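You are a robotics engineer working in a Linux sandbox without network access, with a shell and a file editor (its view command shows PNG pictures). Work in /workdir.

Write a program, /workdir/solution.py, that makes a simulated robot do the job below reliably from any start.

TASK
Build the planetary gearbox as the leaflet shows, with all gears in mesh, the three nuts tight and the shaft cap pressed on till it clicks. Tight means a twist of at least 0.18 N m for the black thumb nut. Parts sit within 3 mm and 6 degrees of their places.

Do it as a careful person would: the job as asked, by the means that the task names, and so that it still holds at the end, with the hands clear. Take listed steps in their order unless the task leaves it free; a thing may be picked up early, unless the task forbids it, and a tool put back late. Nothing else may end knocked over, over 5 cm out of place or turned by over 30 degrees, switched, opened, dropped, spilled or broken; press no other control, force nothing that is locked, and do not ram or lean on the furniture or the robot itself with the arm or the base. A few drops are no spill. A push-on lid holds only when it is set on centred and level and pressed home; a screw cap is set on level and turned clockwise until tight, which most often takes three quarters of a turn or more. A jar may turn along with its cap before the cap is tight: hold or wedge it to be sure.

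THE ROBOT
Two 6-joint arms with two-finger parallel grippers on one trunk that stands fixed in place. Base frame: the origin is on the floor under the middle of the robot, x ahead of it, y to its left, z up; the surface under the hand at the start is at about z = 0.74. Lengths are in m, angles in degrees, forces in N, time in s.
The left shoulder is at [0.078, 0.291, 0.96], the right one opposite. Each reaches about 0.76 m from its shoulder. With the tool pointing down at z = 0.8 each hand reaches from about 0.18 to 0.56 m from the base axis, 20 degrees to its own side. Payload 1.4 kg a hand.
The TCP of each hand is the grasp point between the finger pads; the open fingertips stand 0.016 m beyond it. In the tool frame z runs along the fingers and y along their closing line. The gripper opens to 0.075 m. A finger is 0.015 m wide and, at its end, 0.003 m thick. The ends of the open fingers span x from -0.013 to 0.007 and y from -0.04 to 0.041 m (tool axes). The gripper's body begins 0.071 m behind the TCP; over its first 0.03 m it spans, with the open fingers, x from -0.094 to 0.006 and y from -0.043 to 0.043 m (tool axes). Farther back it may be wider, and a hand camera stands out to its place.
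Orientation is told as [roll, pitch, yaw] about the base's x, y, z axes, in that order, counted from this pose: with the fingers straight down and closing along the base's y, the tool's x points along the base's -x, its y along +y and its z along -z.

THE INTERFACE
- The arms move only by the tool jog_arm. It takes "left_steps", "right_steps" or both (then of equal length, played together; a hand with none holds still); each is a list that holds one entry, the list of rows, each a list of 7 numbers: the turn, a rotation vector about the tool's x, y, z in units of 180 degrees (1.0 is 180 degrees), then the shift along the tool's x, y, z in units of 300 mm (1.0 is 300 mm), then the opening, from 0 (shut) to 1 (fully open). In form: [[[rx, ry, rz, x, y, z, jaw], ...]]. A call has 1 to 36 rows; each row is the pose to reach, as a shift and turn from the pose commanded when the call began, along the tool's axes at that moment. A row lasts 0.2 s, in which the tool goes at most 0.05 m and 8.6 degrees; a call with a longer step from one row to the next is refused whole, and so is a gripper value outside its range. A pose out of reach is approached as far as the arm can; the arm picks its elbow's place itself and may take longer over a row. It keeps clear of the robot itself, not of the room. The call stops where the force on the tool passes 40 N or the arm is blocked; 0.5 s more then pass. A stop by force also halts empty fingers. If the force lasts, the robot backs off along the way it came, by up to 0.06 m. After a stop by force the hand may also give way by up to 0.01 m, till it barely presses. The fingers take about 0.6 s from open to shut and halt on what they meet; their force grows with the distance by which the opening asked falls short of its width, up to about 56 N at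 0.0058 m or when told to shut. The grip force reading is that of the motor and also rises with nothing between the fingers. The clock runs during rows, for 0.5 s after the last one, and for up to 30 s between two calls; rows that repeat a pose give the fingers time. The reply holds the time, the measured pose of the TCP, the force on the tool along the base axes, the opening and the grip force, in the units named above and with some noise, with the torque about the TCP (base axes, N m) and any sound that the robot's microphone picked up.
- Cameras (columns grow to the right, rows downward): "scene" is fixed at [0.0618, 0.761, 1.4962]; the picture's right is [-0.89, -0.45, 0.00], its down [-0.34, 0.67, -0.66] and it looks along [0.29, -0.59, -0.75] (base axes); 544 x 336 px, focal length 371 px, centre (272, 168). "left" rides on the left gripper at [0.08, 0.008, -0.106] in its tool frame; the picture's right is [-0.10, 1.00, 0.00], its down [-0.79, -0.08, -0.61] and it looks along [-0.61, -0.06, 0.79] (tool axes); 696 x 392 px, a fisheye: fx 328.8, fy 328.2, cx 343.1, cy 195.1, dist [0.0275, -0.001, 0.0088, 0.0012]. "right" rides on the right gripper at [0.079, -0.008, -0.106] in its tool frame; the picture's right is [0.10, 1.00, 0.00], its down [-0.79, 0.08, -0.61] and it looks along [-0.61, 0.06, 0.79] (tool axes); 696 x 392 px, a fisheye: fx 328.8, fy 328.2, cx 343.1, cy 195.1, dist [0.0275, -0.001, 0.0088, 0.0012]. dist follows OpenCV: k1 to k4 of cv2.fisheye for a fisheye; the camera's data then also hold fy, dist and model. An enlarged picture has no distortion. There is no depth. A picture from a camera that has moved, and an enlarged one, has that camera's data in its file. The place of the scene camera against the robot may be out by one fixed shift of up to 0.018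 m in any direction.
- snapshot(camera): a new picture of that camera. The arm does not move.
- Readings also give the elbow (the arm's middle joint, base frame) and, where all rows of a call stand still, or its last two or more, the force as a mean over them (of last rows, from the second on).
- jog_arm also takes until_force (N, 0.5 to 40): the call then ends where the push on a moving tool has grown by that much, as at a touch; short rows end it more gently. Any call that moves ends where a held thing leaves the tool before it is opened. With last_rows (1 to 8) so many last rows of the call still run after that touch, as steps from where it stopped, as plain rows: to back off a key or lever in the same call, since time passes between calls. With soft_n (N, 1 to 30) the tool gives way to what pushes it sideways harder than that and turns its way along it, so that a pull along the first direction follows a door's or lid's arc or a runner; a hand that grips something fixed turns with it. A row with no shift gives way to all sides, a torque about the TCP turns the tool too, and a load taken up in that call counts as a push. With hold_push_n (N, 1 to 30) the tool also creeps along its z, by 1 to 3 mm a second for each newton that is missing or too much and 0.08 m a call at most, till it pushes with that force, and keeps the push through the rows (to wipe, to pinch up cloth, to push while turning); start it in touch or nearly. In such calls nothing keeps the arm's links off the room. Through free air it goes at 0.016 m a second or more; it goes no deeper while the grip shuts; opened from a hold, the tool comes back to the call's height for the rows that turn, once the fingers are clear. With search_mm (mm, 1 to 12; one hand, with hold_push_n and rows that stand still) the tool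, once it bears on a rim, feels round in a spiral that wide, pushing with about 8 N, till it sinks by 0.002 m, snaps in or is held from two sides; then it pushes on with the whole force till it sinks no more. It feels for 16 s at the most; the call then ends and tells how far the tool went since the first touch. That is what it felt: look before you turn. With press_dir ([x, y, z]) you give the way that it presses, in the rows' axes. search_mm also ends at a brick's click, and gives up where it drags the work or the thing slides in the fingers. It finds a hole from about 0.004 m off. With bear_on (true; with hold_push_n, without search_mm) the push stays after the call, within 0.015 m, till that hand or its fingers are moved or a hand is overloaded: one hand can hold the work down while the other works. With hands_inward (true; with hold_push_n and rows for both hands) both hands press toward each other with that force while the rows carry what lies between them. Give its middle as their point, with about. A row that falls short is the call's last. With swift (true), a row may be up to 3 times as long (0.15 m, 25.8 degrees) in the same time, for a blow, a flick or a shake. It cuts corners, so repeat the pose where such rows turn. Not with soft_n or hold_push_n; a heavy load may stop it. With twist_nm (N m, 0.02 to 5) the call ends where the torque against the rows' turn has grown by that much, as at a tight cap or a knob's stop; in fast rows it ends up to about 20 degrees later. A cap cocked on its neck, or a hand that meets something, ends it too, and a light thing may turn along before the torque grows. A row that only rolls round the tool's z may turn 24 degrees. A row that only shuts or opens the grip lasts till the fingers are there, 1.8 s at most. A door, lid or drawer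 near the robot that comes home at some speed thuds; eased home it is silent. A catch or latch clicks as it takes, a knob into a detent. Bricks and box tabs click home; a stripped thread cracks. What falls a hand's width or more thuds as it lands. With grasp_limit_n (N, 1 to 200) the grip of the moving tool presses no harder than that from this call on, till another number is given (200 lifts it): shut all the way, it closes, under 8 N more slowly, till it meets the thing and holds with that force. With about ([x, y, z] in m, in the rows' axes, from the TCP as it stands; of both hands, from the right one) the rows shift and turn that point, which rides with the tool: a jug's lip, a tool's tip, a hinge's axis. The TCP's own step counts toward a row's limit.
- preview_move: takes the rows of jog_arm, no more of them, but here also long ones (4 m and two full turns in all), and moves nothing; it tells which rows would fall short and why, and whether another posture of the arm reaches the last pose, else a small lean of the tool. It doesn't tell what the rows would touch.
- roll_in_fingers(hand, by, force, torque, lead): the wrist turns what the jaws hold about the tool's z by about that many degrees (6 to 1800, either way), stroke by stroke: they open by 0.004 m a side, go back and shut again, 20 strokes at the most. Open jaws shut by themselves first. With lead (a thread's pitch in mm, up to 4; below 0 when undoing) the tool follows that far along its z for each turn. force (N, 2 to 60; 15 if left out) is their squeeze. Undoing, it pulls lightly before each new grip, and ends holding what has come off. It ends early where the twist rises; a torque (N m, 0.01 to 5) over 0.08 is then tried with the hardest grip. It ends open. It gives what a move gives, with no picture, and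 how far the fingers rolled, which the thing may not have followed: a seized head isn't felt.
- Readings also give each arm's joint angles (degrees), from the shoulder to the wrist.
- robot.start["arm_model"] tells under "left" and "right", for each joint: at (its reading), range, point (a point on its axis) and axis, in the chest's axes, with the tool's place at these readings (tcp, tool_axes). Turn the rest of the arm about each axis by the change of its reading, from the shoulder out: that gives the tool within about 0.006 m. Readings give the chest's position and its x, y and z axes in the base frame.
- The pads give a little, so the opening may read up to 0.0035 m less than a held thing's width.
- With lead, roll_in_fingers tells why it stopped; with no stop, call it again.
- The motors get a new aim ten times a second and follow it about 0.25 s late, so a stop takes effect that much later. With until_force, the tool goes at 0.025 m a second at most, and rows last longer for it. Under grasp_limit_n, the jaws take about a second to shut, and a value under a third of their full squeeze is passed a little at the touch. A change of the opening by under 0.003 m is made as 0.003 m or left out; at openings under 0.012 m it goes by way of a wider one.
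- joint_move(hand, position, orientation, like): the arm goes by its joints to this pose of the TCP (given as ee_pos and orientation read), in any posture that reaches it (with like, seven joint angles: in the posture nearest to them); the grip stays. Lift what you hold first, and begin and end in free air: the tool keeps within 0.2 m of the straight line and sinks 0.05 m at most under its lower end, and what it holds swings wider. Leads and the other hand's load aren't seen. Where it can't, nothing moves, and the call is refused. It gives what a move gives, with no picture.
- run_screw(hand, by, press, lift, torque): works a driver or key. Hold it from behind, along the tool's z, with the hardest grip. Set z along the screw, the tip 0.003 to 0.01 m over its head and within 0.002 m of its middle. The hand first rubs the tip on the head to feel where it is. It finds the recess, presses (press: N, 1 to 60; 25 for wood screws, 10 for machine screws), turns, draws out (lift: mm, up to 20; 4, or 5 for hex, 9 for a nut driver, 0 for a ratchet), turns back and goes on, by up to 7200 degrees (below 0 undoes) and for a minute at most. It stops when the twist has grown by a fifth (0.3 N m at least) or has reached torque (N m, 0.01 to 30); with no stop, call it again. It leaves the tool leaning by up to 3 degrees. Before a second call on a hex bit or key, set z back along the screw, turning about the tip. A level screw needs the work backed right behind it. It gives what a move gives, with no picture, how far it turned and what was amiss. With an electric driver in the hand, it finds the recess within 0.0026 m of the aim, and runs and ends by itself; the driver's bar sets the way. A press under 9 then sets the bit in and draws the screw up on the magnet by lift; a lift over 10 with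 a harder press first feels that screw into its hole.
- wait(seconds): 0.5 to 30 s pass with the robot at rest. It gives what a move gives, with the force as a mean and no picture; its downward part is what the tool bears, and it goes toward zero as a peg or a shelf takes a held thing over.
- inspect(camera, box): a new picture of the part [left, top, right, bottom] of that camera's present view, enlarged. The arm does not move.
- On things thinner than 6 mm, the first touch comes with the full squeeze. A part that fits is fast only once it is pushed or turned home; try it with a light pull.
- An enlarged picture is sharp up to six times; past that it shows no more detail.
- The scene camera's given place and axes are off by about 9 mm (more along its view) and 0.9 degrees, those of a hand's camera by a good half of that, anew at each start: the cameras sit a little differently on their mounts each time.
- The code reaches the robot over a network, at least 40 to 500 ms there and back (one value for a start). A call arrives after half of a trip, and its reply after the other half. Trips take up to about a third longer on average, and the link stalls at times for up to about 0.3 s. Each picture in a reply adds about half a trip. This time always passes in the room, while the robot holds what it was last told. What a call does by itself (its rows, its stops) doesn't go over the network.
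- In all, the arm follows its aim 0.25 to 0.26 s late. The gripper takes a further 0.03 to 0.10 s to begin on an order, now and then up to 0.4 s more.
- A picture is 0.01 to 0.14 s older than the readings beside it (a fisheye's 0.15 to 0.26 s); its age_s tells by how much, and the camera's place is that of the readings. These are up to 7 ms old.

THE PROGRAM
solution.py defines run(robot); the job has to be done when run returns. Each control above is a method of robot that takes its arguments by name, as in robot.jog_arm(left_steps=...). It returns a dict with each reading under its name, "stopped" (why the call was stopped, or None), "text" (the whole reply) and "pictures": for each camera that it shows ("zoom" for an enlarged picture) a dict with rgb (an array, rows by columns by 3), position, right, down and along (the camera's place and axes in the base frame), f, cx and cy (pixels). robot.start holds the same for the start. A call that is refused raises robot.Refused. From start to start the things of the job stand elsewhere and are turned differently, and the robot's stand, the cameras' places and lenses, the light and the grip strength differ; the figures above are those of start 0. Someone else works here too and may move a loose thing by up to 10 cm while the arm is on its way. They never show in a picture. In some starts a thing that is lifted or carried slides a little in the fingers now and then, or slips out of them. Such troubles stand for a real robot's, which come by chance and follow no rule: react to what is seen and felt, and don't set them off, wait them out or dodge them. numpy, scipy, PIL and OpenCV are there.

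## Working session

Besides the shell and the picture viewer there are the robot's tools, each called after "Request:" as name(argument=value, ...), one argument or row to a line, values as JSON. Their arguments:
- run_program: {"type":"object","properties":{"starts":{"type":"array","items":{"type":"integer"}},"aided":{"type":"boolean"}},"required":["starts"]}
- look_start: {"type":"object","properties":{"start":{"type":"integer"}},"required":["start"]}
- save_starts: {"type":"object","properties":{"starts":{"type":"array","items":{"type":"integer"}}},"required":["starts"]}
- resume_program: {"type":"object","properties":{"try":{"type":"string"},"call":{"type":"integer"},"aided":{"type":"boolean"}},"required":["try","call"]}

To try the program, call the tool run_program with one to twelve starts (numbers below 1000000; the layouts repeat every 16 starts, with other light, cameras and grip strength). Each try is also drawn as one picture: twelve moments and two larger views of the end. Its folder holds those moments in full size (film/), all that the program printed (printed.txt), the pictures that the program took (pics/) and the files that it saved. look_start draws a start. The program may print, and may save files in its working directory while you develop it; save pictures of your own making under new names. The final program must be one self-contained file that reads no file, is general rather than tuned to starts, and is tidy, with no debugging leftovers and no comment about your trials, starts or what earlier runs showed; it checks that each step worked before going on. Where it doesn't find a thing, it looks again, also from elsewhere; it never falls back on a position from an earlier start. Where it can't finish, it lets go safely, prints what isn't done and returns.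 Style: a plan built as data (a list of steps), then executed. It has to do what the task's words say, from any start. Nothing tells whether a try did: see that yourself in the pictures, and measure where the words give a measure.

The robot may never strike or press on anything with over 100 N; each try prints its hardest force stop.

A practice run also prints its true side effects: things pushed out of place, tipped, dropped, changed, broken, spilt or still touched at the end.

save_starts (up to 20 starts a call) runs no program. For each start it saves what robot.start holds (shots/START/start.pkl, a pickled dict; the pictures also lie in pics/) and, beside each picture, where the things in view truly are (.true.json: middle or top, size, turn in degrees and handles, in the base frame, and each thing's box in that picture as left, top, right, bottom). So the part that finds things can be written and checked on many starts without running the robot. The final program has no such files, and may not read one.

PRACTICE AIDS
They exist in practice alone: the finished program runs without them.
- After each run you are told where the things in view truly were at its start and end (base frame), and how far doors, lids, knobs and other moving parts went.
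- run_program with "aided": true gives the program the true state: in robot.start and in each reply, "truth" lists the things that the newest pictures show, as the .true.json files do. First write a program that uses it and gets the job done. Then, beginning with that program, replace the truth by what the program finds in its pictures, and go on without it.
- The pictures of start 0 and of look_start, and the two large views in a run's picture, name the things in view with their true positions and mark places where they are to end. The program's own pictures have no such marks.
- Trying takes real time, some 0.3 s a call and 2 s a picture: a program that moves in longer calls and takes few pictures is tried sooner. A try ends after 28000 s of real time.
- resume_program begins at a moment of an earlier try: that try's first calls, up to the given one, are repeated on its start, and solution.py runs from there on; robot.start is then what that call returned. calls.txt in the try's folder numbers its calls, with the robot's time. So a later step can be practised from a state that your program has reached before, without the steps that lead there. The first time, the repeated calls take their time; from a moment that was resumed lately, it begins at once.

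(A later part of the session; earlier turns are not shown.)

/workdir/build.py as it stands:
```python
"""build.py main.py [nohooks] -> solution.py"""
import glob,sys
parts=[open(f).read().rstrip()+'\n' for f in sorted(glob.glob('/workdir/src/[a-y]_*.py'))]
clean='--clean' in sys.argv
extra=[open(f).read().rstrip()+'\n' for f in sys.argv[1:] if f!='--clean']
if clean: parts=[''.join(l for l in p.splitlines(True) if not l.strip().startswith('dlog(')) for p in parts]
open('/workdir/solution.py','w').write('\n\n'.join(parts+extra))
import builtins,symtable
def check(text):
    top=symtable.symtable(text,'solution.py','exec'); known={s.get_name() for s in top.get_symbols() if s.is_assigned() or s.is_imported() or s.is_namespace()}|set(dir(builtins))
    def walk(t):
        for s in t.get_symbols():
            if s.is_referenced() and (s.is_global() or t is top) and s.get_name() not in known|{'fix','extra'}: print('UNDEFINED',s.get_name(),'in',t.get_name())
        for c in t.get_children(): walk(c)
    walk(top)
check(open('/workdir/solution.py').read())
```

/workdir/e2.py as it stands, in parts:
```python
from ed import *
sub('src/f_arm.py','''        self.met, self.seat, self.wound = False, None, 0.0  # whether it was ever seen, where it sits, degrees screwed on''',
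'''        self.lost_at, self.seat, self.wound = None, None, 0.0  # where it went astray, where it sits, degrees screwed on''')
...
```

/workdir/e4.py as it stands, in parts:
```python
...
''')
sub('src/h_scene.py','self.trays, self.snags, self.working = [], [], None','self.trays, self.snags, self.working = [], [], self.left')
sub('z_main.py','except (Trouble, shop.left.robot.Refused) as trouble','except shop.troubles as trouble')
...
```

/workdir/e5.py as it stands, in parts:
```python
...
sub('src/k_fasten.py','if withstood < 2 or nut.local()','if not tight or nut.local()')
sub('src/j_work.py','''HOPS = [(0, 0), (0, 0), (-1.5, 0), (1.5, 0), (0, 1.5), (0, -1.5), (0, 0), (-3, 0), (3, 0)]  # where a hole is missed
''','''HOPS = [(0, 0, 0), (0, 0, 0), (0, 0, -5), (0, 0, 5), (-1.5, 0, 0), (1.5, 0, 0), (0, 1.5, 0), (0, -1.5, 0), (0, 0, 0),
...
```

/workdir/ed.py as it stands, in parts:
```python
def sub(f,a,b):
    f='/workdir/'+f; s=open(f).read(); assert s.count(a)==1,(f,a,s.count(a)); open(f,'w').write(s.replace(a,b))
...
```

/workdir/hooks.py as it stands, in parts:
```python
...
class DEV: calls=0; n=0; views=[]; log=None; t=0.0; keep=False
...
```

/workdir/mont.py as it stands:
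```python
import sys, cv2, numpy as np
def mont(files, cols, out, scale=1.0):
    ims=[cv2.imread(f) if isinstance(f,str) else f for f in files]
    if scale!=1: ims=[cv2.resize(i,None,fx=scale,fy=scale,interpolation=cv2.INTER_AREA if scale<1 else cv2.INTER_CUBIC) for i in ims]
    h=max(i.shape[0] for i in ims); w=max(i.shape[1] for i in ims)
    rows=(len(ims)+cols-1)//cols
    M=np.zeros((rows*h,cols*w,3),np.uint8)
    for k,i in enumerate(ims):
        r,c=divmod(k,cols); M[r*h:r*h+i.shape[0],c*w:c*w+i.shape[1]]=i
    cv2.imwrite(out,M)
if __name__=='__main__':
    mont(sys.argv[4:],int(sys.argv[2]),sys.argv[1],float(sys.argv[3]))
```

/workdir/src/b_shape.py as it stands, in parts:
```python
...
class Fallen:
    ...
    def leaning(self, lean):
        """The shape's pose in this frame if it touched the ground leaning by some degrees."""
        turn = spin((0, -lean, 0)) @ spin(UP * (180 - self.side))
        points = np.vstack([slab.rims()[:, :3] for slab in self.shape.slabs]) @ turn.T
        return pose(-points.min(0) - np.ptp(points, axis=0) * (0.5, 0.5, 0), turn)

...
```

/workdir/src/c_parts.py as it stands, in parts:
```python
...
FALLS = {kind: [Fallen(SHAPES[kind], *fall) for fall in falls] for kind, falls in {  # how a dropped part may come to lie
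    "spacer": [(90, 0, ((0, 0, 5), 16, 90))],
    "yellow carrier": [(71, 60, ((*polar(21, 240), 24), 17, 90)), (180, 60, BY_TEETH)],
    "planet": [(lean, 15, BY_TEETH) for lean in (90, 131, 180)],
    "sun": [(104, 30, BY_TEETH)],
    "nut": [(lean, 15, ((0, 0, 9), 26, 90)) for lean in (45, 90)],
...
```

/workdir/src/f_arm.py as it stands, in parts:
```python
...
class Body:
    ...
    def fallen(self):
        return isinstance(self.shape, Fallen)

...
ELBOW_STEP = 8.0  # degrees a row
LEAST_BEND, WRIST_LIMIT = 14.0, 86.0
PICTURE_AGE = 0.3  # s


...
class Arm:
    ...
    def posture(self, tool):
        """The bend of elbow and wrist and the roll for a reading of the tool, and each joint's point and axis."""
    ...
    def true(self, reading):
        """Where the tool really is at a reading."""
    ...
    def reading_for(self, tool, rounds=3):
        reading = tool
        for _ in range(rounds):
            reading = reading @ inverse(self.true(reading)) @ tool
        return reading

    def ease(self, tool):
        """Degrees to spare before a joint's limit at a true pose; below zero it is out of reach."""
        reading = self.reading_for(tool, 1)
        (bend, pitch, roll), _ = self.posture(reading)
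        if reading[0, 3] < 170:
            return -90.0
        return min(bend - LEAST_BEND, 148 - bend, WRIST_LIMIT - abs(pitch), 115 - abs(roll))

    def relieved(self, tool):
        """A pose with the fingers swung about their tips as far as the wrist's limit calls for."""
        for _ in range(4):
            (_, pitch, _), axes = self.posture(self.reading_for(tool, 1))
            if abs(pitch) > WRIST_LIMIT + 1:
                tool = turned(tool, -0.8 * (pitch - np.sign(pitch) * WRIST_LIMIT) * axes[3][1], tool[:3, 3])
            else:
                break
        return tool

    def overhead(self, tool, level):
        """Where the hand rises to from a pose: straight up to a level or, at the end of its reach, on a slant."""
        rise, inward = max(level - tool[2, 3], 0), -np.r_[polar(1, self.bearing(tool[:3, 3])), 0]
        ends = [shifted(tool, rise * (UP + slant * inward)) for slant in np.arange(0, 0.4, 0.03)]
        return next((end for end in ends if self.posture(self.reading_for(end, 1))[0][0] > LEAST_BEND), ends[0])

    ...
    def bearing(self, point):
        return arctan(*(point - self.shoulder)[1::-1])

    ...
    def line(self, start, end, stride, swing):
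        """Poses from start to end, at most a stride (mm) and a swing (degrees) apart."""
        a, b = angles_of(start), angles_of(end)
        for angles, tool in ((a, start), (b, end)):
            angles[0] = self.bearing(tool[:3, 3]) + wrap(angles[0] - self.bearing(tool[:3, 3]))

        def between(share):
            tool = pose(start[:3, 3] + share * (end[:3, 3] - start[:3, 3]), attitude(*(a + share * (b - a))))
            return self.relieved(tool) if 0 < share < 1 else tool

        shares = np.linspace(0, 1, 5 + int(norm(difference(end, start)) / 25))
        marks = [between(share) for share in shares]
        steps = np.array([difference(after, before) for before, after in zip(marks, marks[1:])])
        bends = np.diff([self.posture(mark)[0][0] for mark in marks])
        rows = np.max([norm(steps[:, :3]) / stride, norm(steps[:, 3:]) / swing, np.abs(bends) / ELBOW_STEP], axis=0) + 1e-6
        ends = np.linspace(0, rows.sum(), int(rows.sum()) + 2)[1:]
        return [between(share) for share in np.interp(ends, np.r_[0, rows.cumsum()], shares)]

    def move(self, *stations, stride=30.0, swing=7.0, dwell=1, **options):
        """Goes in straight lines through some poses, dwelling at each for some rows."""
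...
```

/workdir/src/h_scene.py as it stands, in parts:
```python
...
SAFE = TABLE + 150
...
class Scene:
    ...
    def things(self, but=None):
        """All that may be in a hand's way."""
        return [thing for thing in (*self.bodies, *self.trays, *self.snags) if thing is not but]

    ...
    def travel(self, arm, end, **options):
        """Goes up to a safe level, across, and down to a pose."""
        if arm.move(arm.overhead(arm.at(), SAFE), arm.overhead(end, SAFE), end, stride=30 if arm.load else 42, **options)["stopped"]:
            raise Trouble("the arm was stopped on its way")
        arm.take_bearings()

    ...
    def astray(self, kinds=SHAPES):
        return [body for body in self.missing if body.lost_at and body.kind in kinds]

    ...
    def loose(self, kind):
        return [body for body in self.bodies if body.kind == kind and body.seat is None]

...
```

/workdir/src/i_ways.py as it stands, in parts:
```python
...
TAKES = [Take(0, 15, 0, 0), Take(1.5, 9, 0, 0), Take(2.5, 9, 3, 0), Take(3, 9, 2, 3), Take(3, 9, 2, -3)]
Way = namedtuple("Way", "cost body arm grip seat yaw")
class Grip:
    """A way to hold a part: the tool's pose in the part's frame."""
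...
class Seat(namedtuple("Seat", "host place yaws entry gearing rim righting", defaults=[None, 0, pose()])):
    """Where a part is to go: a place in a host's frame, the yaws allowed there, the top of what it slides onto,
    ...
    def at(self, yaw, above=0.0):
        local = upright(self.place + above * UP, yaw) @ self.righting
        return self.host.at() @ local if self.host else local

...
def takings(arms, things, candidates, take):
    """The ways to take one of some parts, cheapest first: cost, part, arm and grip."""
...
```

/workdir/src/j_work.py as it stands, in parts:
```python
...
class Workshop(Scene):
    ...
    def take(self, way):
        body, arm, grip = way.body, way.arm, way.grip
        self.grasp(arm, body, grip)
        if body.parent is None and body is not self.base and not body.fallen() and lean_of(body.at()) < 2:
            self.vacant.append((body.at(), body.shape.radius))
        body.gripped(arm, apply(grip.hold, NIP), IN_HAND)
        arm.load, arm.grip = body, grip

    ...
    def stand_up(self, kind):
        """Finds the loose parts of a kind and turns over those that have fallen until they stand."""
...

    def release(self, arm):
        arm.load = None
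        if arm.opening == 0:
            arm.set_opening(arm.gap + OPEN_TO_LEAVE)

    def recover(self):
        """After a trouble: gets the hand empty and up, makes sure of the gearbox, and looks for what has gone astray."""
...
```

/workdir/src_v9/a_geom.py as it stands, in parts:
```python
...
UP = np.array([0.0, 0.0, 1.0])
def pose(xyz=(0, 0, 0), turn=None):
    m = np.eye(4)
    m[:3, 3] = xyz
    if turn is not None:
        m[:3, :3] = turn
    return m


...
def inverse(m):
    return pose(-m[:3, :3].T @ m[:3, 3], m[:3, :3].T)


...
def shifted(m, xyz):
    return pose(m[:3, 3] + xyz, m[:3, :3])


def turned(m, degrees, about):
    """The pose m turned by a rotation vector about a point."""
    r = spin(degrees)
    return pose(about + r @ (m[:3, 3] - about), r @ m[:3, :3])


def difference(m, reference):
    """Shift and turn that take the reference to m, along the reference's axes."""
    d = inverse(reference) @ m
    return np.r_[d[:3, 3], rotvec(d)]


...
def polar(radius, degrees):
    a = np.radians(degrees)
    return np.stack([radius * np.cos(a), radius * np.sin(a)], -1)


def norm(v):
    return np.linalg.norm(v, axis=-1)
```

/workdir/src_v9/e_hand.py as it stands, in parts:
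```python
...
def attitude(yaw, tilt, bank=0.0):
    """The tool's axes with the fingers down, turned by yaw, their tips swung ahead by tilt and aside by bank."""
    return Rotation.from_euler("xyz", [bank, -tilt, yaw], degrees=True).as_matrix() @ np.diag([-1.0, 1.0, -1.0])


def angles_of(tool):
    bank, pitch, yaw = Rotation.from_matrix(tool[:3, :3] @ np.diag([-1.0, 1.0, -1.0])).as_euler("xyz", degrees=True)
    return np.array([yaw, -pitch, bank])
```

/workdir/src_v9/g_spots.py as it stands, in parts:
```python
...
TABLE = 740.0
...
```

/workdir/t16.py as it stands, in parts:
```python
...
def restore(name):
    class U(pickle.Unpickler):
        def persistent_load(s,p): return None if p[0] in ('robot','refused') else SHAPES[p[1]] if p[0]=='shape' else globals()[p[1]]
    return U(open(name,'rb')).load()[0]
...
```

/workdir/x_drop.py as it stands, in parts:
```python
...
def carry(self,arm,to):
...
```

```bash
cd /workdir && cat load.py && cat > t56.py <<'E'
from t16 import *
shop=restore('runs/040_start3/state_01_c79.pkl'); arm=shop.right
def P(xyz,o): return arm.true(pose(xyz,attitude(o[2],-o[1],o[0])))
a=P((562.3,-12,907.3),(-1.3,-41.4,66.3))
np.set_printoptions(precision=1,suppress=True,linewidth=150)
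print(arm.posture(arm.reading_for(a))[0],arm.ease(a))
for p,o in (((527.6,-13.9,818.9),(4,-24.6,77.1)),((532,-12.6,904.6),(-1.6,-28.7,79.5)),((477.5,2.5,910.1),(12.1,-47,-11.4))):
    t=P(p,o); print(np.array(arm.posture(arm.reading_for(t))[0]),arm.ease(t),arm.bearing(t[:3,3]))
shape=FALLS['crank'][2]
for turn,tilt in ((65,36),(80,44)):
  righting = shape.leaning(max(shape.lean - turn, 10)) @ inverse(shape.rest)
  seat=Seat(None,np.array([471.6,-16.3,742.9]),[144.57],742.9,righting=righting)
  for flip in (0,180):
    xy,closing,width,tips=shape.grips[0]; g=Grip(xy,closing+flip,width,tips,tilt,9)
    e=seat.at(144.57)@g.hold; print(turn,flip,angles_of(e),e[:3,3],arm.ease(e))
    if arm.ease(e)>0:
        s=a if turn==65 else P((477.5,2.5,910.1),(12.1,-47,-11.4))
        prev=s
        for t in arm.line(s,arm.overhead(e,SAFE+15),30,7):
            print('   ',t[:3,3],angles_of(t),np.array(arm.posture(arm.reading_for(t))[0]),'%.0f'%arm.ease(t),'step %.1f'%norm(difference(t,prev)[3:]), '%.1f'%norm(difference(arm.reading_for(t),arm.reading_for(prev))[3:])); prev=t
E
python t56.py
```

```text
import glob,pickle,sys
for _f in sorted(glob.glob('/workdir/src/[a-y]_*.py')): exec(compile(open(_f).read(),_f,'exec'))
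from mont import mont
def view_of(p):
    R=np.c_[p['right'],p['down'],p['along']]; u,s,vt=np.linalg.svd(R)
    return View(p['rgb'],p['f'],p['cx'],p['cy'],pose(np.array(p['position'])*1000,u@vt))
def draw(view,items,scale=1,gamma=0.7,crop=None):
    im=(255*(view.rgb[...,::-1]/255)**gamma).astype(np.uint8)
    if scale!=1: im=cv2.resize(im,None,fx=scale,fy=scale,interpolation=cv2.INTER_CUBIC)
    im=np.ascontiguousarray(im); allp=[]
    for k,(shape,at) in enumerate(items):
        o=Outline(view,shape,at,[it for j,it in enumerate(items) if j!=k]); allp.append(o.pixels)
        for p,sil in zip(o.pixels,o.weight>0.5):
            cv2.circle(im,tuple(int(v) for v in ((p+0.5)*scale-0.5)*16),14,(0,255,0) if sil else (255,0,255),-1,cv2.LINE_AA,4)
    if crop and len(allp[0]):
        lo=np.maximum(allp[0].min(0)-15,0)*scale; hi=(allp[0].max(0)+15)*scale
        im=im[int(lo[1]):int(hi[1]),int(lo[0]):int(hi[0])]; s=crop/max(im.shape[:2]); im=cv2.resize(im,None,fx=s,fy=s,interpolation=cv2.INTER_AREA if s<1 else cv2.INTER_CUBIC)
    return im
from scipy.spatial import cKDTree
np.set_printoptions(precision=2,suppress=True,linewidth=170)
def solve_shape(make,par,views,ats,free,reach=(2,1,0.6,0.4,0.3,0.3),prior=None,psig=1.5,others=None,verbose=True):
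    """joint Gauss-Newton on shape parameters and one pose per view; prior: list of (mean,spread)"""
    par=dict(par); p0=dict(par); ats=list(ats)
    for R in reach:
        S=make(par); Sd=[make({**par,k:par[k]+0.05}) for k in free]; n=len(free)
        H=np.zeros((n+6*len(views),)*2); g=np.zeros(len(H)); sc=[]
        for i,v in enumerate(views):
            ot=others[i] if others else ()
            pm,ps=prior[i] if prior else (ats[i],spread_of(10,3))
            f=refine(v,S,ats[i],pm,ps,ot,reach=R); ats[i]=at=f.at; sc.append(f.score)
            o=Outline(v,S,at,ot); s=v.scale_at(at[:3,3]); w=max(R*s*0.7,1)
            off,sure=match(*o.peaks(int(2.5*w+2)),w); W=sure*o.weight/(0.1*s+0.3)**2*0.25
            J=np.zeros((len(off),len(H))); J[:,n+6*i:n+6*i+6]=o.slopes(at)
            key=lambda p,a,w:np.c_[p,w*3]
            for k,S2 in enumerate(Sd):
                r2=S2.edges(apply(inverse(at),v.camera[:3,3])); d,j=cKDTree(key(r2[:,:3],0,r2[:,6:9])).query(key(o.points,0,o.away))
                dp=r2[j,:3]-o.points; al=o.along+r2[j,3:6]; al/=norm(al)[:,None]+1e-9
                dp-=(dp*al).sum(1)[:,None]*al
                dp[norm(dp)>0.2]=0
                J[:,k]=((v.project(apply(at,o.points+dp))-o.pixels)*o.normals).sum(1)/0.05
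            H+=J.T@(J*W[:,None]); g+=J.T@(W*off); F=np.linalg.inv(ps)
            H[n+6*i:n+6*i+6,n+6*i:n+6*i+6]+=F; g[n+6*i:n+6*i+6]-=F@difference(at,pm)
        for k,name in enumerate(free): H[k,k]+=1/psig**2; g[k]-=(par[name]-p0[name])/psig**2
        x=np.linalg.solve(H,g); sd=np.sqrt(np.diag(np.linalg.inv(H)))
        for k,name in enumerate(free): par[name]+=x[k]
        ats=[nudged(a,x[n+6*i:n+6*i+6]) for i,a in enumerate(ats)]
    if verbose: print('  '.join(f'{k}={par[k]:.2f}({sd[j]:.2f})' for j,k in enumerate(free)),'| scores',np.round(sc,2))
    return par,ats

def vw(e): return View(e['rgb'],e['f'],*e['c'],e['cam'])
(np.float64(41.32368829281769), np.float64(40.378954399173466), np.float64(-32.96816199516305)) 27.81795211695121
[ 18.7  64.3 -47. ] 6.548680848898648 30.092010564512734
[ 17.7  67.8 -47. ] 5.831190349738527 30.089152994907323
[81.4 14.8 37.4] 66.20022598673128 34.13521011377565
65 0 [144.6 -29.    0. ] [458.1  -6.7 767.8] 25.13457250183373
    [552.2 -28.1 889.9] [69.9 33.5  0.3] [ 36.7  45.4 -35.6] 23 step 3.1 3.1
    [549.2 -27.4 890.4] [72.3 31.4  0.3] [ 31.7  50.6 -38.1] 18 step 3.1 3.1
    [546.2 -26.7 890.9] [74.7 29.4  0.3] [ 26.2  55.8 -40.6] 13 step 3.1 3.1
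    [541.6 -25.7 891.6] [78.3 26.4  0.3] [ 16.1  64.4 -44.2] 4 step 4.7 4.6
    [535.1 -24.2 892.6] [83.4 22.1  0.3] [  0.   76.9 -48.9] -14 step 6.7 6.6
    [528.7 -22.8 893.7] [88.6 17.8  0.3] [  0.   80.6 -53.4] -14 step 6.7 6.5
    [522.2 -21.3 894.7] [93.7 13.5  0.2] [  0.   83.7 -57.4] -14 step 6.7 6.6
    [515.6 -19.8 895.8] [99.   9.1  0.2] [  0.   86.3 -61.3] -14 step 6.8 6.7
    [508.9 -18.3 896.8] [104.4   5.4  -1.5] [  0.   86.8 -64.8] -14 step 6.6 6.5
    [502.3 -16.8 897.9] [109.6   1.5  -3.6] [  0.   86.5 -68.1] -14 step 6.7 6.6
    [495.7 -15.3 899. ] [114.5  -2.7  -4.7] [  5.   84.  -71.3] -5 step 6.6 6.4
    [489.3 -13.8 900. ] [119.3  -7.4  -4. ] [ 12.4  81.4 -74.3] 1 step 6.7 6.6
    [483.4 -12.5 900.9] [123.6 -11.5  -4.1] [ 22.9  76.1 -77. ] 10 step 6.0 5.9
    [478.7 -11.4 901.7] [128.3 -15.4   0.1] [ 12.6  84.6 -79.3] 2 step 6.7 6.6
    [475.9 -10.8 902.1] [130.5 -17.2   0.1] [ 20.1  80.6 -80.6] 6 step 2.9 2.8
    [473.1 -10.1 902.6] [132.7 -19.    0.1] [ 25.9  77.2 -82. ] 10 step 2.9 2.8
    [470.4  -9.5 903. ] [134.9 -20.9   0. ] [ 31.1  74.1 -83.4] 13 step 2.9 2.8
    [466.8  -8.7 903.6] [137.7 -23.2   0. ] [ 37.1  70.3 -85.2] 16 step 3.7 3.6
    [462.5  -7.7 904.3] [141.1 -26.1   0. ] [ 43.9  65.6 -87.6] 21 step 4.5 4.4
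    [458.1  -6.7 905. ] [144.6 -29.    0. ] [ 50.3  60.8 -90.1] 25 step 4.5 4.4
65 180 [144.6  79.  180. ] [453.4  -3.3 755.2] -112.45207515534332
80 0 [144.6 -36.    0. ] [464.5 -11.3 767.6] 25.87208831182609
    [471.  -20.8 889.3] [ 5.4 40.1  0. ] [80.  16.3 31.8] 66 step 6.9 6.9
    [470.7 -20.4 890. ] [11.4 36.8  0. ] [77.7 19.  26.3] 64 step 6.9 6.9
    [470.4 -20.  890.7] [17.4 33.6  0. ] [74.4 22.7 20.7] 61 step 6.9 6.9
    [470.2 -19.6 891.4] [23.4 30.3  0. ] [70.2 27.3 15.1] 57 step 6.9 6.9
    [469.9 -19.1 892. ] [29.4 27.   0. ] [65.1 32.7  9.4] 51 step 6.9 6.9
    [469.6 -18.7 892.7] [35.5 23.7  0. ] [59.3 38.7  3.6] 46 step 6.9 6.9
    [469.3 -18.3 893.4] [41.5 20.4  0. ] [52.7 45.2 -2.2] 39 step 6.9 6.9
    [469.1 -18.  894. ] [46.6 17.6  0. ] [46.5 51.2 -7.2] 33 step 5.8 5.8
    [468.9 -17.6 894.5] [51.3 15.   0. ] [ 40.   57.  -11.7] 27 step 5.4 5.4
    [468.6 -17.3 895. ] [56.1 12.4  0. ] [ 32.7  63.2 -16.3] 20 step 5.4 5.4
    [468.4 -17.  895.6] [60.8  9.8  0. ] [ 24.3  70.  -20.7] 12 step 5.4 5.4
    [468.2 -16.7 896.1] [65.6  7.2  0. ] [ 12.7  78.1 -25. ] 1 step 5.4 5.4
    [468.  -16.3 896.6] [70.3  4.6  0. ] [  0.   86.7 -29.2] -14 step 5.4 5.4
    [467.7 -15.9 897.3] [76.3  3.9 -1.9] [  0.   86.5 -34.1] -9 step 6.2 6.1
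    [467.4 -15.5 898. ] [82.7  1.9 -3.8] [  8.4  82.5 -39.4] -2 step 6.9 6.8
    [467.1 -15.1 898.7] [88.7 -0.6 -5.5] [ 13.6  80.  -44.4] 2 step 6.8 6.7
    [466.8 -14.6 899.4] [94.4 -3.6 -7. ] [ 18.1  77.9 -49. ] 7 step 6.6 6.5
    [466.5 -14.2 900.1] [100.2  -8.4  -6.1] [  7.4  85.5 -53.5] -3 step 7.5 7.5
    [466.2 -13.8 900.8] [105.8 -12.1  -6.8] [ 15.4  81.6 -58. ] 4 step 6.8 6.7
    [466.  -13.4 901.5] [111.4 -16.   -7.1] [ 22.   78.1 -62.4] 9 step 6.9 6.8
    [465.7 -13.  902.1] [116.6 -19.7  -7. ] [ 27.6  75.  -66.6] 12 step 6.4 6.3
    [465.5 -12.6 902.7] [124.  -24.7  -0.9] [ 14.6  85.6 -70.8] 2 step 9.1 9.1
    [465.2 -12.3 903.3] [129.6 -27.8   0. ] [ 25.1  79.4 -75.2] 7 step 6.2 6.1
    [465.  -12.  903.7] [133.5 -29.9   0. ] [ 33.1  73.9 -78.5] 13 step 4.4 4.3
    [464.9 -11.8 904.2] [137.2 -31.9   0. ] [ 40.   68.7 -81.9] 18 step 4.2 4.2
    [464.7 -11.5 904.6] [140.9 -34.    0. ] [ 46.5  63.4 -85.5] 23 step 4.2 4.2
    [464.5 -11.3 905. ] [144.6 -36.    0. ] [ 52.7  57.8 -89.4] 25 step 4.2 4.2
80 180 [144.6  56.  180. ] [462.2  -9.6 751.2] -123.82993682349996
```

```bash
cd /workdir && grep -c "out of reach" runs/03[78]_start*/dev.txt | tr '\n' ' '; echo; grep -h "out of reach" runs/03[78]_start*/dev.txt | cut -c1-330 | head -20; grep -h "farther than" runs/03[5-8]_start*/printed.txt | head; cat runs/03[789]_start*/printed.txt | grep -v "steps done\|is built" | sed 's/^[0-9]* //' | sort | uniq -c | sort -rn
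```

```text
runs/037_start80/dev.txt:0 runs/037_start81/dev.txt:0 runs/037_start82/dev.txt:0 runs/037_start83/dev.txt:0 runs/037_start84/dev.txt:0 runs/037_start85/dev.txt:0 runs/037_start87/dev.txt:0 runs/037_start88/dev.txt:0 runs/037_start90/dev.txt:0 runs/037_start91/dev.txt:0 runs/037_start94/dev.txt:0 runs/037_start95/dev.txt:0 runs/038_start100/dev.txt:0 runs/038_start101/dev.txt:0 runs/038_start102/dev.txt:0 runs/038_start104/dev.txt:0 runs/038_start105/dev.txt:0 runs/038_start107/dev.txt:0 runs/038_start108/dev.txt:0 runs/038_start109/dev.txt:0 runs/038_start96/dev.txt:0 runs/038_start97/dev.txt:0 runs/038_start98/dev.txt:0 runs/038_start99/dev.txt:0 
421 an upper planet : row 16 steps farther than a row can; nothing moved
      7 the crank: a crank isn't to be found
      2 an upper planet : the planet isn't seen where it was
      2 a lower planet : the planet can't be brought to its seat as it is held
      1 the yellow carrier: the yellow carrier isn't seen where it was
      1 the yellow carrier : the yellow carrier isn't seen where it was
      1 the yellow carrier : the yellow carrier isn't seen in the hand
      1 the sun gear : the sun can't be lined up with its seat
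      1 the red carrier on the shaft: the red carrier isn't seen where it was
      1 the red carrier on the shaft: the red carrier has tipped in the fingers
      1 the red carrier on the shaft : the red carrier isn't seen where it was
      1 the lower ring gear: the ring isn't seen where it was
      1 the lower ring gear: the ring doesn't lie as it did
      1 the lower ring gear : the ring isn't seen where it was
      1 the lower ring gear : the ring has slipped from the fingers
      1 the crank: the crank has slipped from the fingers
      1 the cap on the shaft : the grip on the cap missed
      1 the cap on the shaft : the cap isn't seen where it was
      1 the bridge : the bridge isn't seen where it was
      1 standing the base within reach : the base has slipped from the fingers
      1 not done: the crank, the cap on the shaft, pressing the cap home
      1 a spacer on a post: the spacer isn't seen where it was
      1 a lower planet : the planet isn't seen where it was
      1 a lower planet : the planet has tipped in the fingers
      1 a lower planet : the planet doesn't lie as it did
```

```bash
cd /workdir && cp -r src src_v10 && cat > e_tmp.py <<'E'
from ed import *
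f='src/f_arm.py'
sub(f,'''LEAST_BEND, WRIST_LIMIT = 14.0, 86.0
''','''LEAST_BEND, WRIST_LIMIT = 14.0, 86.0
EASY_SPAN = 490.0  # from shoulder to knuckle, with the elbow well bent
''')
between(f,'    def relieved(self, tool):','    def overhead(self','''    def span(self, tool):
        _, axes = self.posture(self.reading_for(tool, 1))
        return norm(axes[3][0] - axes[1][0])

    def inward(self, tool):
        return -np.r_[polar(1, self.bearing(tool[:3, 3])), 0]

    def relieved(self, tool, longest):
        """A pose drawn in until the arm's span is within bounds, and swung about the fingertips until its wrist is."""
        for _ in range(4):
            tool = shifted(tool, max(self.span(tool) - longest, 0) * self.inward(tool))
            (_, pitch, _), axes = self.posture(self.reading_for(tool, 1))
            tool = turned(tool, -0.8 * (pitch - np.clip(pitch, -WRIST_LIMIT, WRIST_LIMIT)) * axes[3][1], tool[:3, 3])
            if abs(pitch) < WRIST_LIMIT and self.span(tool) < longest + 0.5:
                break
        return tool

''')
sub(f,'''        rise, inward = max(level - tool[2, 3], 0), -np.r_[polar(1, self.bearing(tool[:3, 3])), 0]
        ends = [shifted(tool, rise * (UP + slant * inward)) for slant in np.arange(0, 0.4, 0.03)]
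''','''        rise = max(level - tool[2, 3], 0)
        ends = [shifted(tool, rise * (UP + slant * self.inward(tool))) for slant in np.arange(0, 0.4, 0.03)]
''')
sub(f,'''        a, b = angles_of(start), angles_of(end)
''','''        a, b, longest = angles_of(start), angles_of(end), max(self.span(start), self.span(end), EASY_SPAN)
''')
sub(f,'self.relieved(tool) if 0 < share','self.relieved(tool, longest) if 0 < share')
E
cat ed.py; python e_tmp.py; cat > t57.py <<'E'
from t16 import *
import time
shop=restore('runs/040_start3/state_01_c79.pkl'); rng=np.random.default_rng(int(sys.argv[1]) if len(sys.argv)>1 else 0)
def rand(arm):
    while True:
        p=np.r_[rng.uniform(230,650),rng.uniform(-500,600),rng.uniform(890,980)]
        t=pose(p,attitude(arm.bearing(p)+rng.uniform(-115,115),rng.uniform(-36,49),rng.choice([0,0,0,15,-15,25,-25])))
        if arm.ease(t)>2: return t
res=[]; t0=time.time()
for k in range(400):
    arm=shop.arms[k%2]; s,e=rand(arm),rand(arm); path=[s]+arm.line(s,e,42,7); R=[arm.reading_for(t) for t in path]
    st=np.array([difference(b,a) for a,b in zip(R,R[1:])]); po=np.array([arm.posture(r)[0] for r in R])
    off=max(norm(np.cross(t[:3,3]-s[:3,3],e[:3,3]-s[:3,3]))/norm(e[:3,3]-s[:3,3]) for t in path)
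    res.append((norm(st[:,:3]).max(),norm(st[:,3:]).max(),po[:,0].min(),po[:,0].max(),np.abs(po[:,1]).max(),np.abs(po[:,2]).max(),min(r[0,3] for r in R),off,len(path)))
res=np.array(res); print('stride swing bendmin bendmax pitch roll xmin off rows'); 
for q in (0,1,5,50,95,99,100): print(q,np.percentile(res,q,axis=0))
print('too long',((res[:,0]>50)|(res[:,1]>8.6)).sum(),'time %.0f'%(time.time()-t0))
E
python t57.py; mv src src_new; cp -r src_v10 src; python t57.py; rm -r src; mv src_new src
```

```text
def sub(f,a,b):
    f='/workdir/'+f; s=open(f).read(); assert s.count(a)==1,(f,a,s.count(a)); open(f,'w').write(s.replace(a,b))
def between(f,a,b,new):
    """replace from the start of a up to (not including) b"""
    f='/workdir/'+f; s=open(f).read(); i=s.index(a); j=s.index(b,i+1) if b else len(s); open(f,'w').write(s[:i]+new+s[j:])
stride swing bendmin bendmax pitch roll xmin off rows
0 [  2.5    1.32  14.37  32.41  14.39   3.61 219.88   0.     5.  ]
1 [  3.76   2.11  18.22  53.47  24.18   7.58 232.5    0.     5.  ]
5 [  6.54   3.23  25.07  62.55  36.98  21.22 241.6    0.     7.  ]
50 [ 21.32   6.73  60.53  99.61  68.09  73.07 319.14   0.    14.  ]
95 [ 43.98   7.04 101.72 130.39  83.68 105.92 483.78   0.    30.  ]
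99 [ 46.12   7.14 114.49 136.11  86.33 110.62 530.92  26.77  37.01]
100 [ 49.48   7.29 126.73 144.51  86.87 112.66 599.95  55.44  46.  ]
too long 0 time 22
stride swing bendmin bendmax pitch roll xmin off rows
0 [  2.5    1.32   0.    32.41  14.39   3.61 219.88   0.     5.  ]
1 [  3.76   2.11   8.65  53.47  24.18   7.58 232.5    0.     5.  ]
5 [  6.29   3.23  23.63  62.55  36.98  21.22 241.6    0.     7.  ]
50 [ 21.17   6.73  60.53  99.61  68.09  73.07 319.14   0.    14.  ]
95 [ 43.98   7.08 101.72 130.39  84.21 105.92 487.3    0.    30.  ]
99 [ 46.12   7.55 114.49 136.11  87.13 110.62 530.93   0.    37.01]
100 [ 49.48   9.46 126.73 144.51  88.19 112.66 599.95   0.    46.  ]
too long 3 time 13
```

```bash
cd /workdir && cat > e_tmp.py <<'E'
from ed import *
sub('src/h_scene.py','stride=30 if arm.load else 42','stride=30 if arm.load else 40')
sub('src/j_work.py','''    def release(self, arm):
        arm.load = None
''','''    def release(self, arm):
        """Opens the fingers, after lowering what they may still hold until it rests."""
        body, arm.load = arm.load, None
        if body:
            arm.move(shifted(arm.at(), UP * min(TABLE - body.at()[2, 3], 0)), stride=4, until_force=15)
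''')
E
python e_tmp.py; grep -n "slipped" runs/0[23]*/printed.txt | cut -c1-150; cat src/g_spots.py
```

```text
runs/031_start16/printed.txt:4:382 the cap on the shaft : the cap has slipped from the fingers
runs/035_start55/printed.txt:2:203 the lower ring gear : the ring has slipped from the fingers
runs/036_start69/printed.txt:1:195 the lower ring gear : the ring has slipped from the fingers
runs/036_start69/printed.txt:3:433 the bridge : the bridge has slipped from the fingers
runs/036_start74/printed.txt:1:188 the lower ring gear : the ring has slipped from the fingers
runs/037_start88/printed.txt:1:112 standing the base within reach : the base has slipped from the fingers
runs/038_start96/printed.txt:1:163 the lower ring gear : the ring has slipped from the fingers
runs/039_start118/printed.txt:2:the crank: the crank has slipped from the fingers
# ------------------------------------------------------------------ spotting things in wide pictures

TABLE = 740.0
HUES = {"red": (-25, 12), "orange": (9, 31), "yellow": (33, 66), "blue": (180, 225)}
CELL = 1.5
GROUND = np.stack(np.meshgrid(np.arange(170, 860, CELL), np.arange(-620, 760, CELL), [TABLE + 10], indexing="ij"), -1)[:, :, 0]


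def disc(radius):
    return cv2.getStructuringElement(cv2.MORPH_ELLIPSE, (2 * int(radius) + 1,) * 2)


def outlines(mask):
    return cv2.findContours(mask, cv2.RETR_EXTERNAL, cv2.CHAIN_APPROX_SIMPLE)[0]


def backdrop(channel):
    """A channel of an overview without the small things in it."""
    small = cv2.resize(channel, None, fx=CELL / 4, fy=CELL / 4, interpolation=cv2.INTER_AREA)
    return cv2.resize(cv2.medianBlur(small.astype(np.uint8), 15), channel.shape[::-1])


def colour_masks(rgb, valid):
    """Which pixels of an overview have each of the kit's colours. Black is told twice: darker than all, or than the shade."""
    rgb = np.asarray(rgb, np.float32)
    hue, saturation, value = cv2.split(cv2.cvtColor(rgb, cv2.COLOR_RGB2HSV))
    palest, level = rgb.min(2), np.percentile(value[valid], 80)
    black = (value < 0.38 * level) & (saturation < 0.6)
    return [*((name, (wrap(hue - (low + high) / 2) ** 2 < (high - low) ** 2 / 4) & (value > 0.2 * level)
               & (saturation > (0.45 if name == "blue" else 0.68))) for name, (low, high) in HUES.items()),
            ("white", (palest > 1.2 * backdrop(palest) + 3) & (saturation < 0.42) & (value > 0.6 * level)),
            ("black", black), ("black", black & (value < 0.6 * backdrop(value)))]


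def has_its_colour(view, shape, at):
    """Whether a view shows the colour of a shape just inside its edges."""
    outline = Outline(view, shape, at)
    columns, rows = np.clip(view.project(apply(at, outline.points - outline.away)), 0, np.array(view.rgb.shape[1::-1]) - 1).astype(int).T
    hue, saturation, value = cv2.cvtColor(np.median(view.rgb[rows, columns], axis=0)[None, None], cv2.COLOR_RGB2HSV).ravel()
    value /= np.percentile(view.rgb.max(2), 80)
    dlog("colour", shape.colour, "%.0f %.2f %.2f" % (hue, saturation, value))
    if shape.colour in HUES:
        low, high = HUES[shape.colour]
        return saturation > 0.35 and abs(wrap(hue - (low + high) / 2)) < (high - low) / 2 + 8
    return value < 0.6 if shape.colour == "black" else value > 0.6 and saturation < 0.47


class Overview:
    """A fisheye picture laid out on the table, as if seen from straight above."""

    def __init__(self, arm):
        wide = arm.overview()
        pixels = arm.pixels(GROUND).astype(np.float32)
        self.camera = arm.camera()
        self.rgb = cv2.remap(wide, pixels, None, cv2.INTER_LINEAR, borderMode=cv2.BORDER_REPLICATE)
        coarse, eye = GROUND[::4, ::4], self.camera[:3, 3]
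        hidden = np.any([block.hides(apply(inverse(at), coarse.reshape(-1, 3)), apply(inverse(at), eye))
                         for block, at in hand_blocks(arm.at(), arm.gap)], 0).reshape(coarse.shape[:2])
        hidden = cv2.resize(cv2.dilate(hidden.astype(np.uint8), disc(2)), GROUND.shape[1::-1]) > 0
        self.valid = (~hidden & (norm(GROUND - eye) < 620) & (pixels > 2).all(2) & (pixels < np.array(wide.shape[1::-1]) - 3).all(2)
                      & (norm(pixels - (arm.lens["cx"], arm.lens["cy"])) < 0.5 * wide.shape[1]))

    def plan(self):
        """The same as a view from very far above."""
        height, (row, column) = 1e4, np.array(GROUND.shape[:2]) // 2
        return View(self.rgb, height / CELL, column, row, pose(GROUND[row, column] + height * UP, [[0, 1, 0], [1, 0, 0], [0, 0, -1]]))

    def hull(self, body):
        """The outline of the cells in which a body shows."""
        eye = self.camera[:3, 3]
        rays = apply(body.at(), body.shape.skin) - eye
        cells = (eye + rays * (GROUND[0, 0, 2] - eye[2]) / rays[:, 2:] - GROUND[0, 0]) / CELL
        return cv2.convexHull(np.ascontiguousarray(cells[:, 1::-1], np.int32))

    def spots(self, known=()):
        """Patches in the kit's colours on plain ground, less known bodies: colour, width (mm), place in the camera's frame."""
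        masks = colour_masks(self.rgb, self.valid)
        coloured = cv2.dilate(np.any([mask for colour, mask in masks if colour in HUES], 0).astype(np.uint8), disc(1)) > 0
        found = []
        for colour, mask in masks:
            mask = (mask & self.valid).astype(np.uint8)
            for hull in [self.hull(body) for body in known if body.shape.colour == colour]:
                cv2.polylines(cv2.fillConvexPoly(mask, hull, 0), [hull], True, 0, 7)
            mask = cv2.morphologyEx(mask, cv2.MORPH_CLOSE, disc(4 if colour == "black" else 2))
            cv2.drawContours(mask, outlines(mask), -1, 1, cv2.FILLED)
            for outline in outlines(cv2.morphologyEx(mask, cv2.MORPH_OPEN, disc(5 if colour == "black" else 1))):
                (column, row), radius = cv2.minEnclosingCircle(outline)
                fill = cv2.contourArea(cv2.convexHull(outline)) / (np.pi * radius ** 2)
                if not 9 < 2 * radius * CELL < 220 or fill < (0.3 if colour in HUES or radius * CELL > 18 else 0.45):
                    continue
                rim = np.clip(polar(radius + 4, np.arange(0, 360, 6)) + (row, column), 0, np.array(mask.shape) - 1)
                rim = tuple(rim.astype(int).T)
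                if self.valid[rim].mean() > 0.5 and (radius * CELL > 55 or coloured[rim][self.valid[rim]].mean() < 0.3):
                    found.append((colour, 2 * radius * CELL, apply(inverse(self.camera), GROUND[int(row), int(column)])))
        return found
```

```bash
cd /workdir && cat > x_smoke.py <<'E'
def extra(shop,robot):
    for kind in DEV.kinds:
        DEV.drops[kind]=[(45,48)]
        try:
            _,body,arm,grip=next(t for take in TAKES for t in takings(shop.arms,shop.things(),shop.loose(kind),take))
            shop.take(Way(0,body,arm,grip,None,0)); shop.carry(arm,body.at())
        except shop.troubles as e: print(DEV.calls,kind,e)
        for attempt in range(3):
            try:
                shop.recover(); print(DEV.calls,kind,'found as',[b.shape.lean if b.fallen() else 0 for b in shop.loose(kind)],'astray',[b.kind for b in shop.astray()])
                shop.stand_up(kind); print(DEV.calls,kind,'stands; astray',[b.kind for b in shop.astray()]); break
            except shop.troubles as e: print(DEV.calls,kind,e)
        for b in shop.astray(): b.lost_at=None
DEV.kinds=['crank','planet','spacer','nut','cap']
E
python build.py hooks.py x_drop.py m_dev.py; cat cfg.py
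```

```text
attempts=8; stop=1; extra='x_smoke.py'
```

Request:
run_program(
  starts=[3,5,10,13],
)

```text
start 3: the program ran to its end; ended at 384 s after 186 calls; force stops 0; side effects: none; picture: runs/041_start3/film.png
truly, at the start (base frame, m): gearbox base middle [0.381, 0.172, 0.795], turned -8.0 degrees; red planet carrier middle [0.299, 0.358, 0.758], turned -81.0 degrees; yellow planet carrier middle [0.469, 0.365, 0.767], turned -106.0 degrees; ring gear middle [0.318, 0.517, 0.758], turned -119.0 degrees; planet gear middle [0.287, -0.01, 0.753], turned -90.0 degrees; planet gear middle [0.287, -0.078, 0.753], turned -73.0 degrees; planet gear middle [0.287, -0.146, 0.753], turned -56.0 degrees; ring gear middle [0.467, 0.53, 0.758], turned -91.0 degrees; planet gear middle [0.355, -0.014, 0.753], turned -81.0 degrees; planet gear middle [0.355, -0.082, 0.753], turned -64.0 degrees; planet gear middle [0.355, -0.15, 0.753], turned -47.0 degrees; sun gear middle [0.29, -0.22, 0.767], turned -90.0 degrees; gearbox bridge middle [0.462, -0.185, 0.748], turned -82.0 degrees; crank handle middle [0.489, -0.03, 0.76], turned -68.0 degrees; white spacer middle [0.362, 0.427, 0.749], turned -91.0 degrees; white spacer middle [0.384, 0.379, 0.749], turned -91.0 degrees
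truly, at the end (base frame, m): gearbox base middle [0.381, 0.172, 0.795], turned -8.0 degrees; red planet carrier middle [0.299, 0.358, 0.758], turned -81.0 degrees; yellow planet carrier middle [0.469, 0.365, 0.767], turned -106.0 degrees; ring gear middle [0.318, 0.517, 0.758], turned -119.0 degrees; planet gear middle [0.287, -0.01, 0.753], turned -90.0 degrees; planet gear middle [0.287, -0.078, 0.753], turned -73.0 degrees; planet gear middle [0.287, -0.146, 0.753], turned -56.0 degrees; ring gear middle [0.467, 0.53, 0.758], turned -91.0 degrees; planet gear middle [0.411, -0.111, 0.753], turned -27.0 degrees; planet gear middle [0.354, -0.084, 0.753], turned -63.0 degrees; planet gear middle [0.355, -0.15, 0.753], turned -47.0 degrees; sun gear middle [0.29, -0.22, 0.767], turned -90.0 degrees; gearbox bridge middle [0.462, -0.185, 0.748], turned -82.0 degrees; crank handle middle [0.564, -0.041, 0.747], turned -105.0 degrees; white spacer middle [0.362, 0.427, 0.749], turned -91.0 degrees; white spacer middle [0.384, 0.379, 0.749], turned -91.0 degrees
94 crank the crank has slipped from the fingers
102 crank found as [157] astray []
102 crank there is no way to take the fallen crank
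109 crank found as [157] astray []
109 crank there is no way to take the fallen crank
116 crank found as [157] astray []
116 crank there is no way to take the fallen crank
126 planet the planet has slipped from the fingers
133 planet found as [0, 0, 0, 0, 0, 0] astray []
133 planet stands; astray []
143 spacer the spacer has slipped from the fingers
149 spacer found as [0, 0, 0] astray []
149 spacer stands; astray []
158 nut the nut has slipped from the fingers
165 nut found as [0, 0, 0] astray []
165 nut stands; astray []
173 cap the cap has slipped from the fingers
185 cap found as [0] astray []
185 cap stands; astray []
steps done 1 of 26 cpu 80

start 5: the program ran to its end; ended at 573 s after 255 calls; force stops 0; side effects: none; picture: runs/041_start5/film.png
truly, at the start (base frame, m): gearbox base middle [0.58, 0.16, 0.795], turned -19.0 degrees; red planet carrier middle [0.38, 0.371, 0.758], turned -87.0 degrees; yellow planet carrier middle [0.55, 0.359, 0.767], turned -112.0 degrees; ring gear middle [0.417, 0.528, 0.758], turned -125.0 degrees; planet gear middle [0.384, -0.012, 0.753], turned -92.0 degrees; planet gear middle [0.382, -0.08, 0.753], turned -75.0 degrees; planet gear middle [0.38, -0.148, 0.753], turned -58.0 degrees; ring gear middle [0.566, 0.523, 0.758], turned -97.0 degrees; planet gear middle [0.452, -0.018, 0.753], turned -83.0 degrees; planet gear middle [0.45, -0.086, 0.753], turned -66.0 degrees; planet gear middle [0.447, -0.154, 0.753], turned -49.0 degrees; sun gear middle [0.38, -0.222, 0.767], turned -92.0 degrees; gearbox bridge middle [0.554, -0.192, 0.748], turned -84.0 degrees; crank handle middle [0.591, -0.041, 0.76], turned 6.0 degrees; white spacer middle [0.451, 0.433, 0.749], turned -97.0 degrees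; white spacer middle [0.467, 0.382, 0.749], turned -97.0 degrees
truly, at the end (base frame, m): gearbox base middle [0.58, 0.16, 0.795], turned -19.0 degrees; red planet carrier middle [0.38, 0.371, 0.758], turned -87.0 degrees; yellow planet carrier middle [0.55, 0.359, 0.767], turned -112.0 degrees; ring gear middle [0.417, 0.528, 0.758], turned -125.0 degrees; planet gear middle [0.381, -0.065, 0.761], turned -27.0 degrees; planet gear middle [0.382, -0.083, 0.753], turned -74.0 degrees; planet gear middle [0.38, -0.148, 0.753], turned -58.0 degrees; ring gear middle [0.566, 0.523, 0.758], turned -97.0 degrees; planet gear middle [0.452, -0.018, 0.753], turned -83.0 degrees; planet gear middle [0.45, -0.086, 0.753], turned -66.0 degrees; planet gear middle [0.444, -0.141, 0.753], turned -44.0 degrees; sun gear middle [0.38, -0.222, 0.767], turned -92.0 degrees; gearbox bridge middle [0.554, -0.192, 0.748], turned -84.0 degrees; crank handle middle [0.592, -0.042, 0.76], turned 7.0 degrees; white spacer middle [0.451, 0.433, 0.749], turned -97.0 degrees; white spacer middle [0.473, 0.359, 0.749], turned -97.0 degrees
105 crank the crank has slipped from the fingers
113 crank found as [0] astray []
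113 crank stands; astray []
123 planet the planet has slipped from the fingers
168 planet found as [0, 0, 0, 0, 0] astray ['planet']
168 planet stands; astray ['planet']
177 spacer the spacer has slipped from the fingers
183 spacer found as [0, 0, 0] astray []
183 spacer stands; astray []
193 nut the nut has slipped from the fingers
236 nut found as [0, 0] astray ['nut']
236 nut stands; astray ['nut']
245 cap the cap has slipped from the fingers
254 cap found as [0] astray []
254 cap stands; astray []
steps done 1 of 26 cpu 78

start 10: the program ran to its end; ended at 550 s after 267 calls; force stops 0; side effects: none; picture: runs/041_start10/film.png
truly, at the start (base frame, m): gearbox base middle [0.529, 0.043, 0.795], turned -97.0 degrees; red planet carrier middle [0.406, 0.23, 0.758], turned -78.0 degrees; yellow planet carrier middle [0.576, 0.244, 0.767], turned -103.0 degrees; ring gear middle [0.419, 0.39, 0.758], turned -116.0 degrees; planet gear middle [0.387, -0.11, 0.753], turned -90.0 degrees; planet gear middle [0.387, -0.178, 0.753], turned -73.0 degrees; planet gear middle [0.387, -0.246, 0.753], turned -56.0 degrees; ring gear middle [0.567, 0.409, 0.758], turned -88.0 degrees; planet gear middle [0.455, -0.114, 0.753], turned -81.0 degrees; planet gear middle [0.455, -0.182, 0.753], turned -64.0 degrees; planet gear middle [0.455, -0.25, 0.753], turned -47.0 degrees; sun gear middle [0.39, -0.32, 0.767], turned -90.0 degrees; gearbox bridge middle [0.562, -0.285, 0.748], turned -82.0 degrees; crank handle middle [0.602, -0.129, 0.76], turned -94.0 degrees; white spacer middle [0.466, 0.302, 0.749], turned -88.0 degrees; white spacer middle [0.49, 0.254, 0.749], turned -88.0 degrees
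truly, at the end (base frame, m): gearbox base middle [0.529, 0.043, 0.795], turned -97.0 degrees; red planet carrier middle [0.406, 0.23, 0.758], turned -78.0 degrees; yellow planet carrier middle [0.576, 0.244, 0.767], turned -103.0 degrees; ring gear middle [0.419, 0.39, 0.758], turned -116.0 degrees; planet gear middle [0.387, -0.11, 0.753], turned -90.0 degrees; planet gear middle [0.387, -0.178, 0.753], turned -73.0 degrees; planet gear middle [0.387, -0.246, 0.753], turned -56.0 degrees; ring gear middle [0.567, 0.409, 0.758], turned -88.0 degrees; planet gear middle [0.51, -0.154, 0.755], turned -172.0 degrees; planet gear middle [0.455, -0.182, 0.753], turned -64.0 degrees; planet gear middle [0.449, -0.237, 0.753], turned -20.0 degrees; sun gear middle [0.39, -0.32, 0.767], turned -90.0 degrees; gearbox bridge middle [0.562, -0.285, 0.748], turned -82.0 degrees; crank handle middle [0.6, -0.129, 0.76], turned -94.0 degrees; white spacer middle [0.478, 0.274, 0.749], turned -88.0 degrees; white spacer middle [0.49, 0.254, 0.749], turned -88.0 degrees
122 crank the crank has slipped from the fingers
128 crank found as [0] astray []
128 crank stands; astray []
137 planet the planet has slipped from the fingers
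178 planet found as [0, 0, 0, 0, 0] astray ['planet']
178 planet stands; astray ['planet']
187 spacer the spacer has slipped from the fingers
193 spacer found as [0, 0, 0] astray []
193 spacer stands; astray []
203 nut the nut has slipped from the fingers
247 nut found as [0, 0] astray ['nut']
247 nut stands; astray ['nut']
256 cap the cap has slipped from the fingers
266 cap found as [0] astray []
266 cap stands; astray []
steps done 1 of 26 cpu 84

start 13: the program ran to its end; ended at 512 s after 252 calls; force stops 0; side effects: none; picture: runs/041_start13/film.png
truly, at the start (base frame, m): gearbox base middle [0.441, 0.083, 0.795], turned 0.0 degrees; red planet carrier middle [0.338, 0.303, 0.758], turned -82.0 degrees; yellow planet carrier middle [0.509, 0.307, 0.767], turned -107.0 degrees; ring gear middle [0.36, 0.462, 0.758], turned -120.0 degrees; planet gear middle [0.337, -0.06, 0.753], turned -90.0 degrees; planet gear middle [0.337, -0.128, 0.753], turned -73.0 degrees; planet gear middle [0.337, -0.196, 0.753], turned -56.0 degrees; ring gear middle [0.509, 0.472, 0.758], turned -92.0 degrees; planet gear middle [0.405, -0.064, 0.753], turned -81.0 degrees; planet gear middle [0.405, -0.132, 0.753], turned -64.0 degrees; planet gear middle [0.405, -0.2, 0.753], turned -47.0 degrees; sun gear middle [0.34, -0.27, 0.767], turned -90.0 degrees; gearbox bridge middle [0.512, -0.235, 0.748], turned -82.0 degrees; crank handle middle [0.546, -0.098, 0.76], turned -35.0 degrees; white spacer middle [0.402, 0.371, 0.749], turned -92.0 degrees; white spacer middle [0.423, 0.322, 0.749], turned -92.0 degrees
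truly, at the end (base frame, m): gearbox base middle [0.441, 0.083, 0.795], turned 0.0 degrees; red planet carrier middle [0.338, 0.303, 0.758], turned -82.0 degrees; yellow planet carrier middle [0.509, 0.307, 0.767], turned -107.0 degrees; ring gear middle [0.36, 0.462, 0.758], turned -120.0 degrees; planet gear middle [0.337, -0.06, 0.753], turned -90.0 degrees; planet gear middle [0.337, -0.128, 0.753], turned -73.0 degrees; planet gear middle [0.337, -0.196, 0.753], turned -56.0 degrees; ring gear middle [0.509, 0.472, 0.758], turned -92.0 degrees; planet gear middle [0.403, -0.06, 0.753], turned 119.0 degrees; planet gear middle [0.405, -0.132, 0.753], turned -64.0 degrees; planet gear middle [0.405, -0.2, 0.753], turned -47.0 degrees; sun gear middle [0.34, -0.27, 0.767], turned -90.0 degrees; gearbox bridge middle [0.512, -0.235, 0.748], turned -82.0 degrees; crank handle middle [0.548, -0.098, 0.76], turned -36.0 degrees; white spacer middle [0.402, 0.371, 0.749], turned -92.0 degrees; white spacer middle [0.423, 0.322, 0.749], turned -92.0 degrees
96 crank the crank has slipped from the fingers
102 crank found as [0] astray []
102 crank stands; astray []
112 planet the planet has slipped from the fingers
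118 planet found as [0, 0, 0, 0, 0, 180] astray []
160 planet stands; astray []
170 spacer the spacer has slipped from the fingers
176 spacer found as [0, 0, 0] astray []
176 spacer stands; astray []
186 nut the nut has slipped from the fingers
233 nut found as [0, 0] astray ['nut']
233 nut stands; astray ['nut']
242 cap the cap has slipped from the fingers
251 cap found as [0] astray []
251 cap stands; astray []
steps done 1 of 26 cpu 94
```

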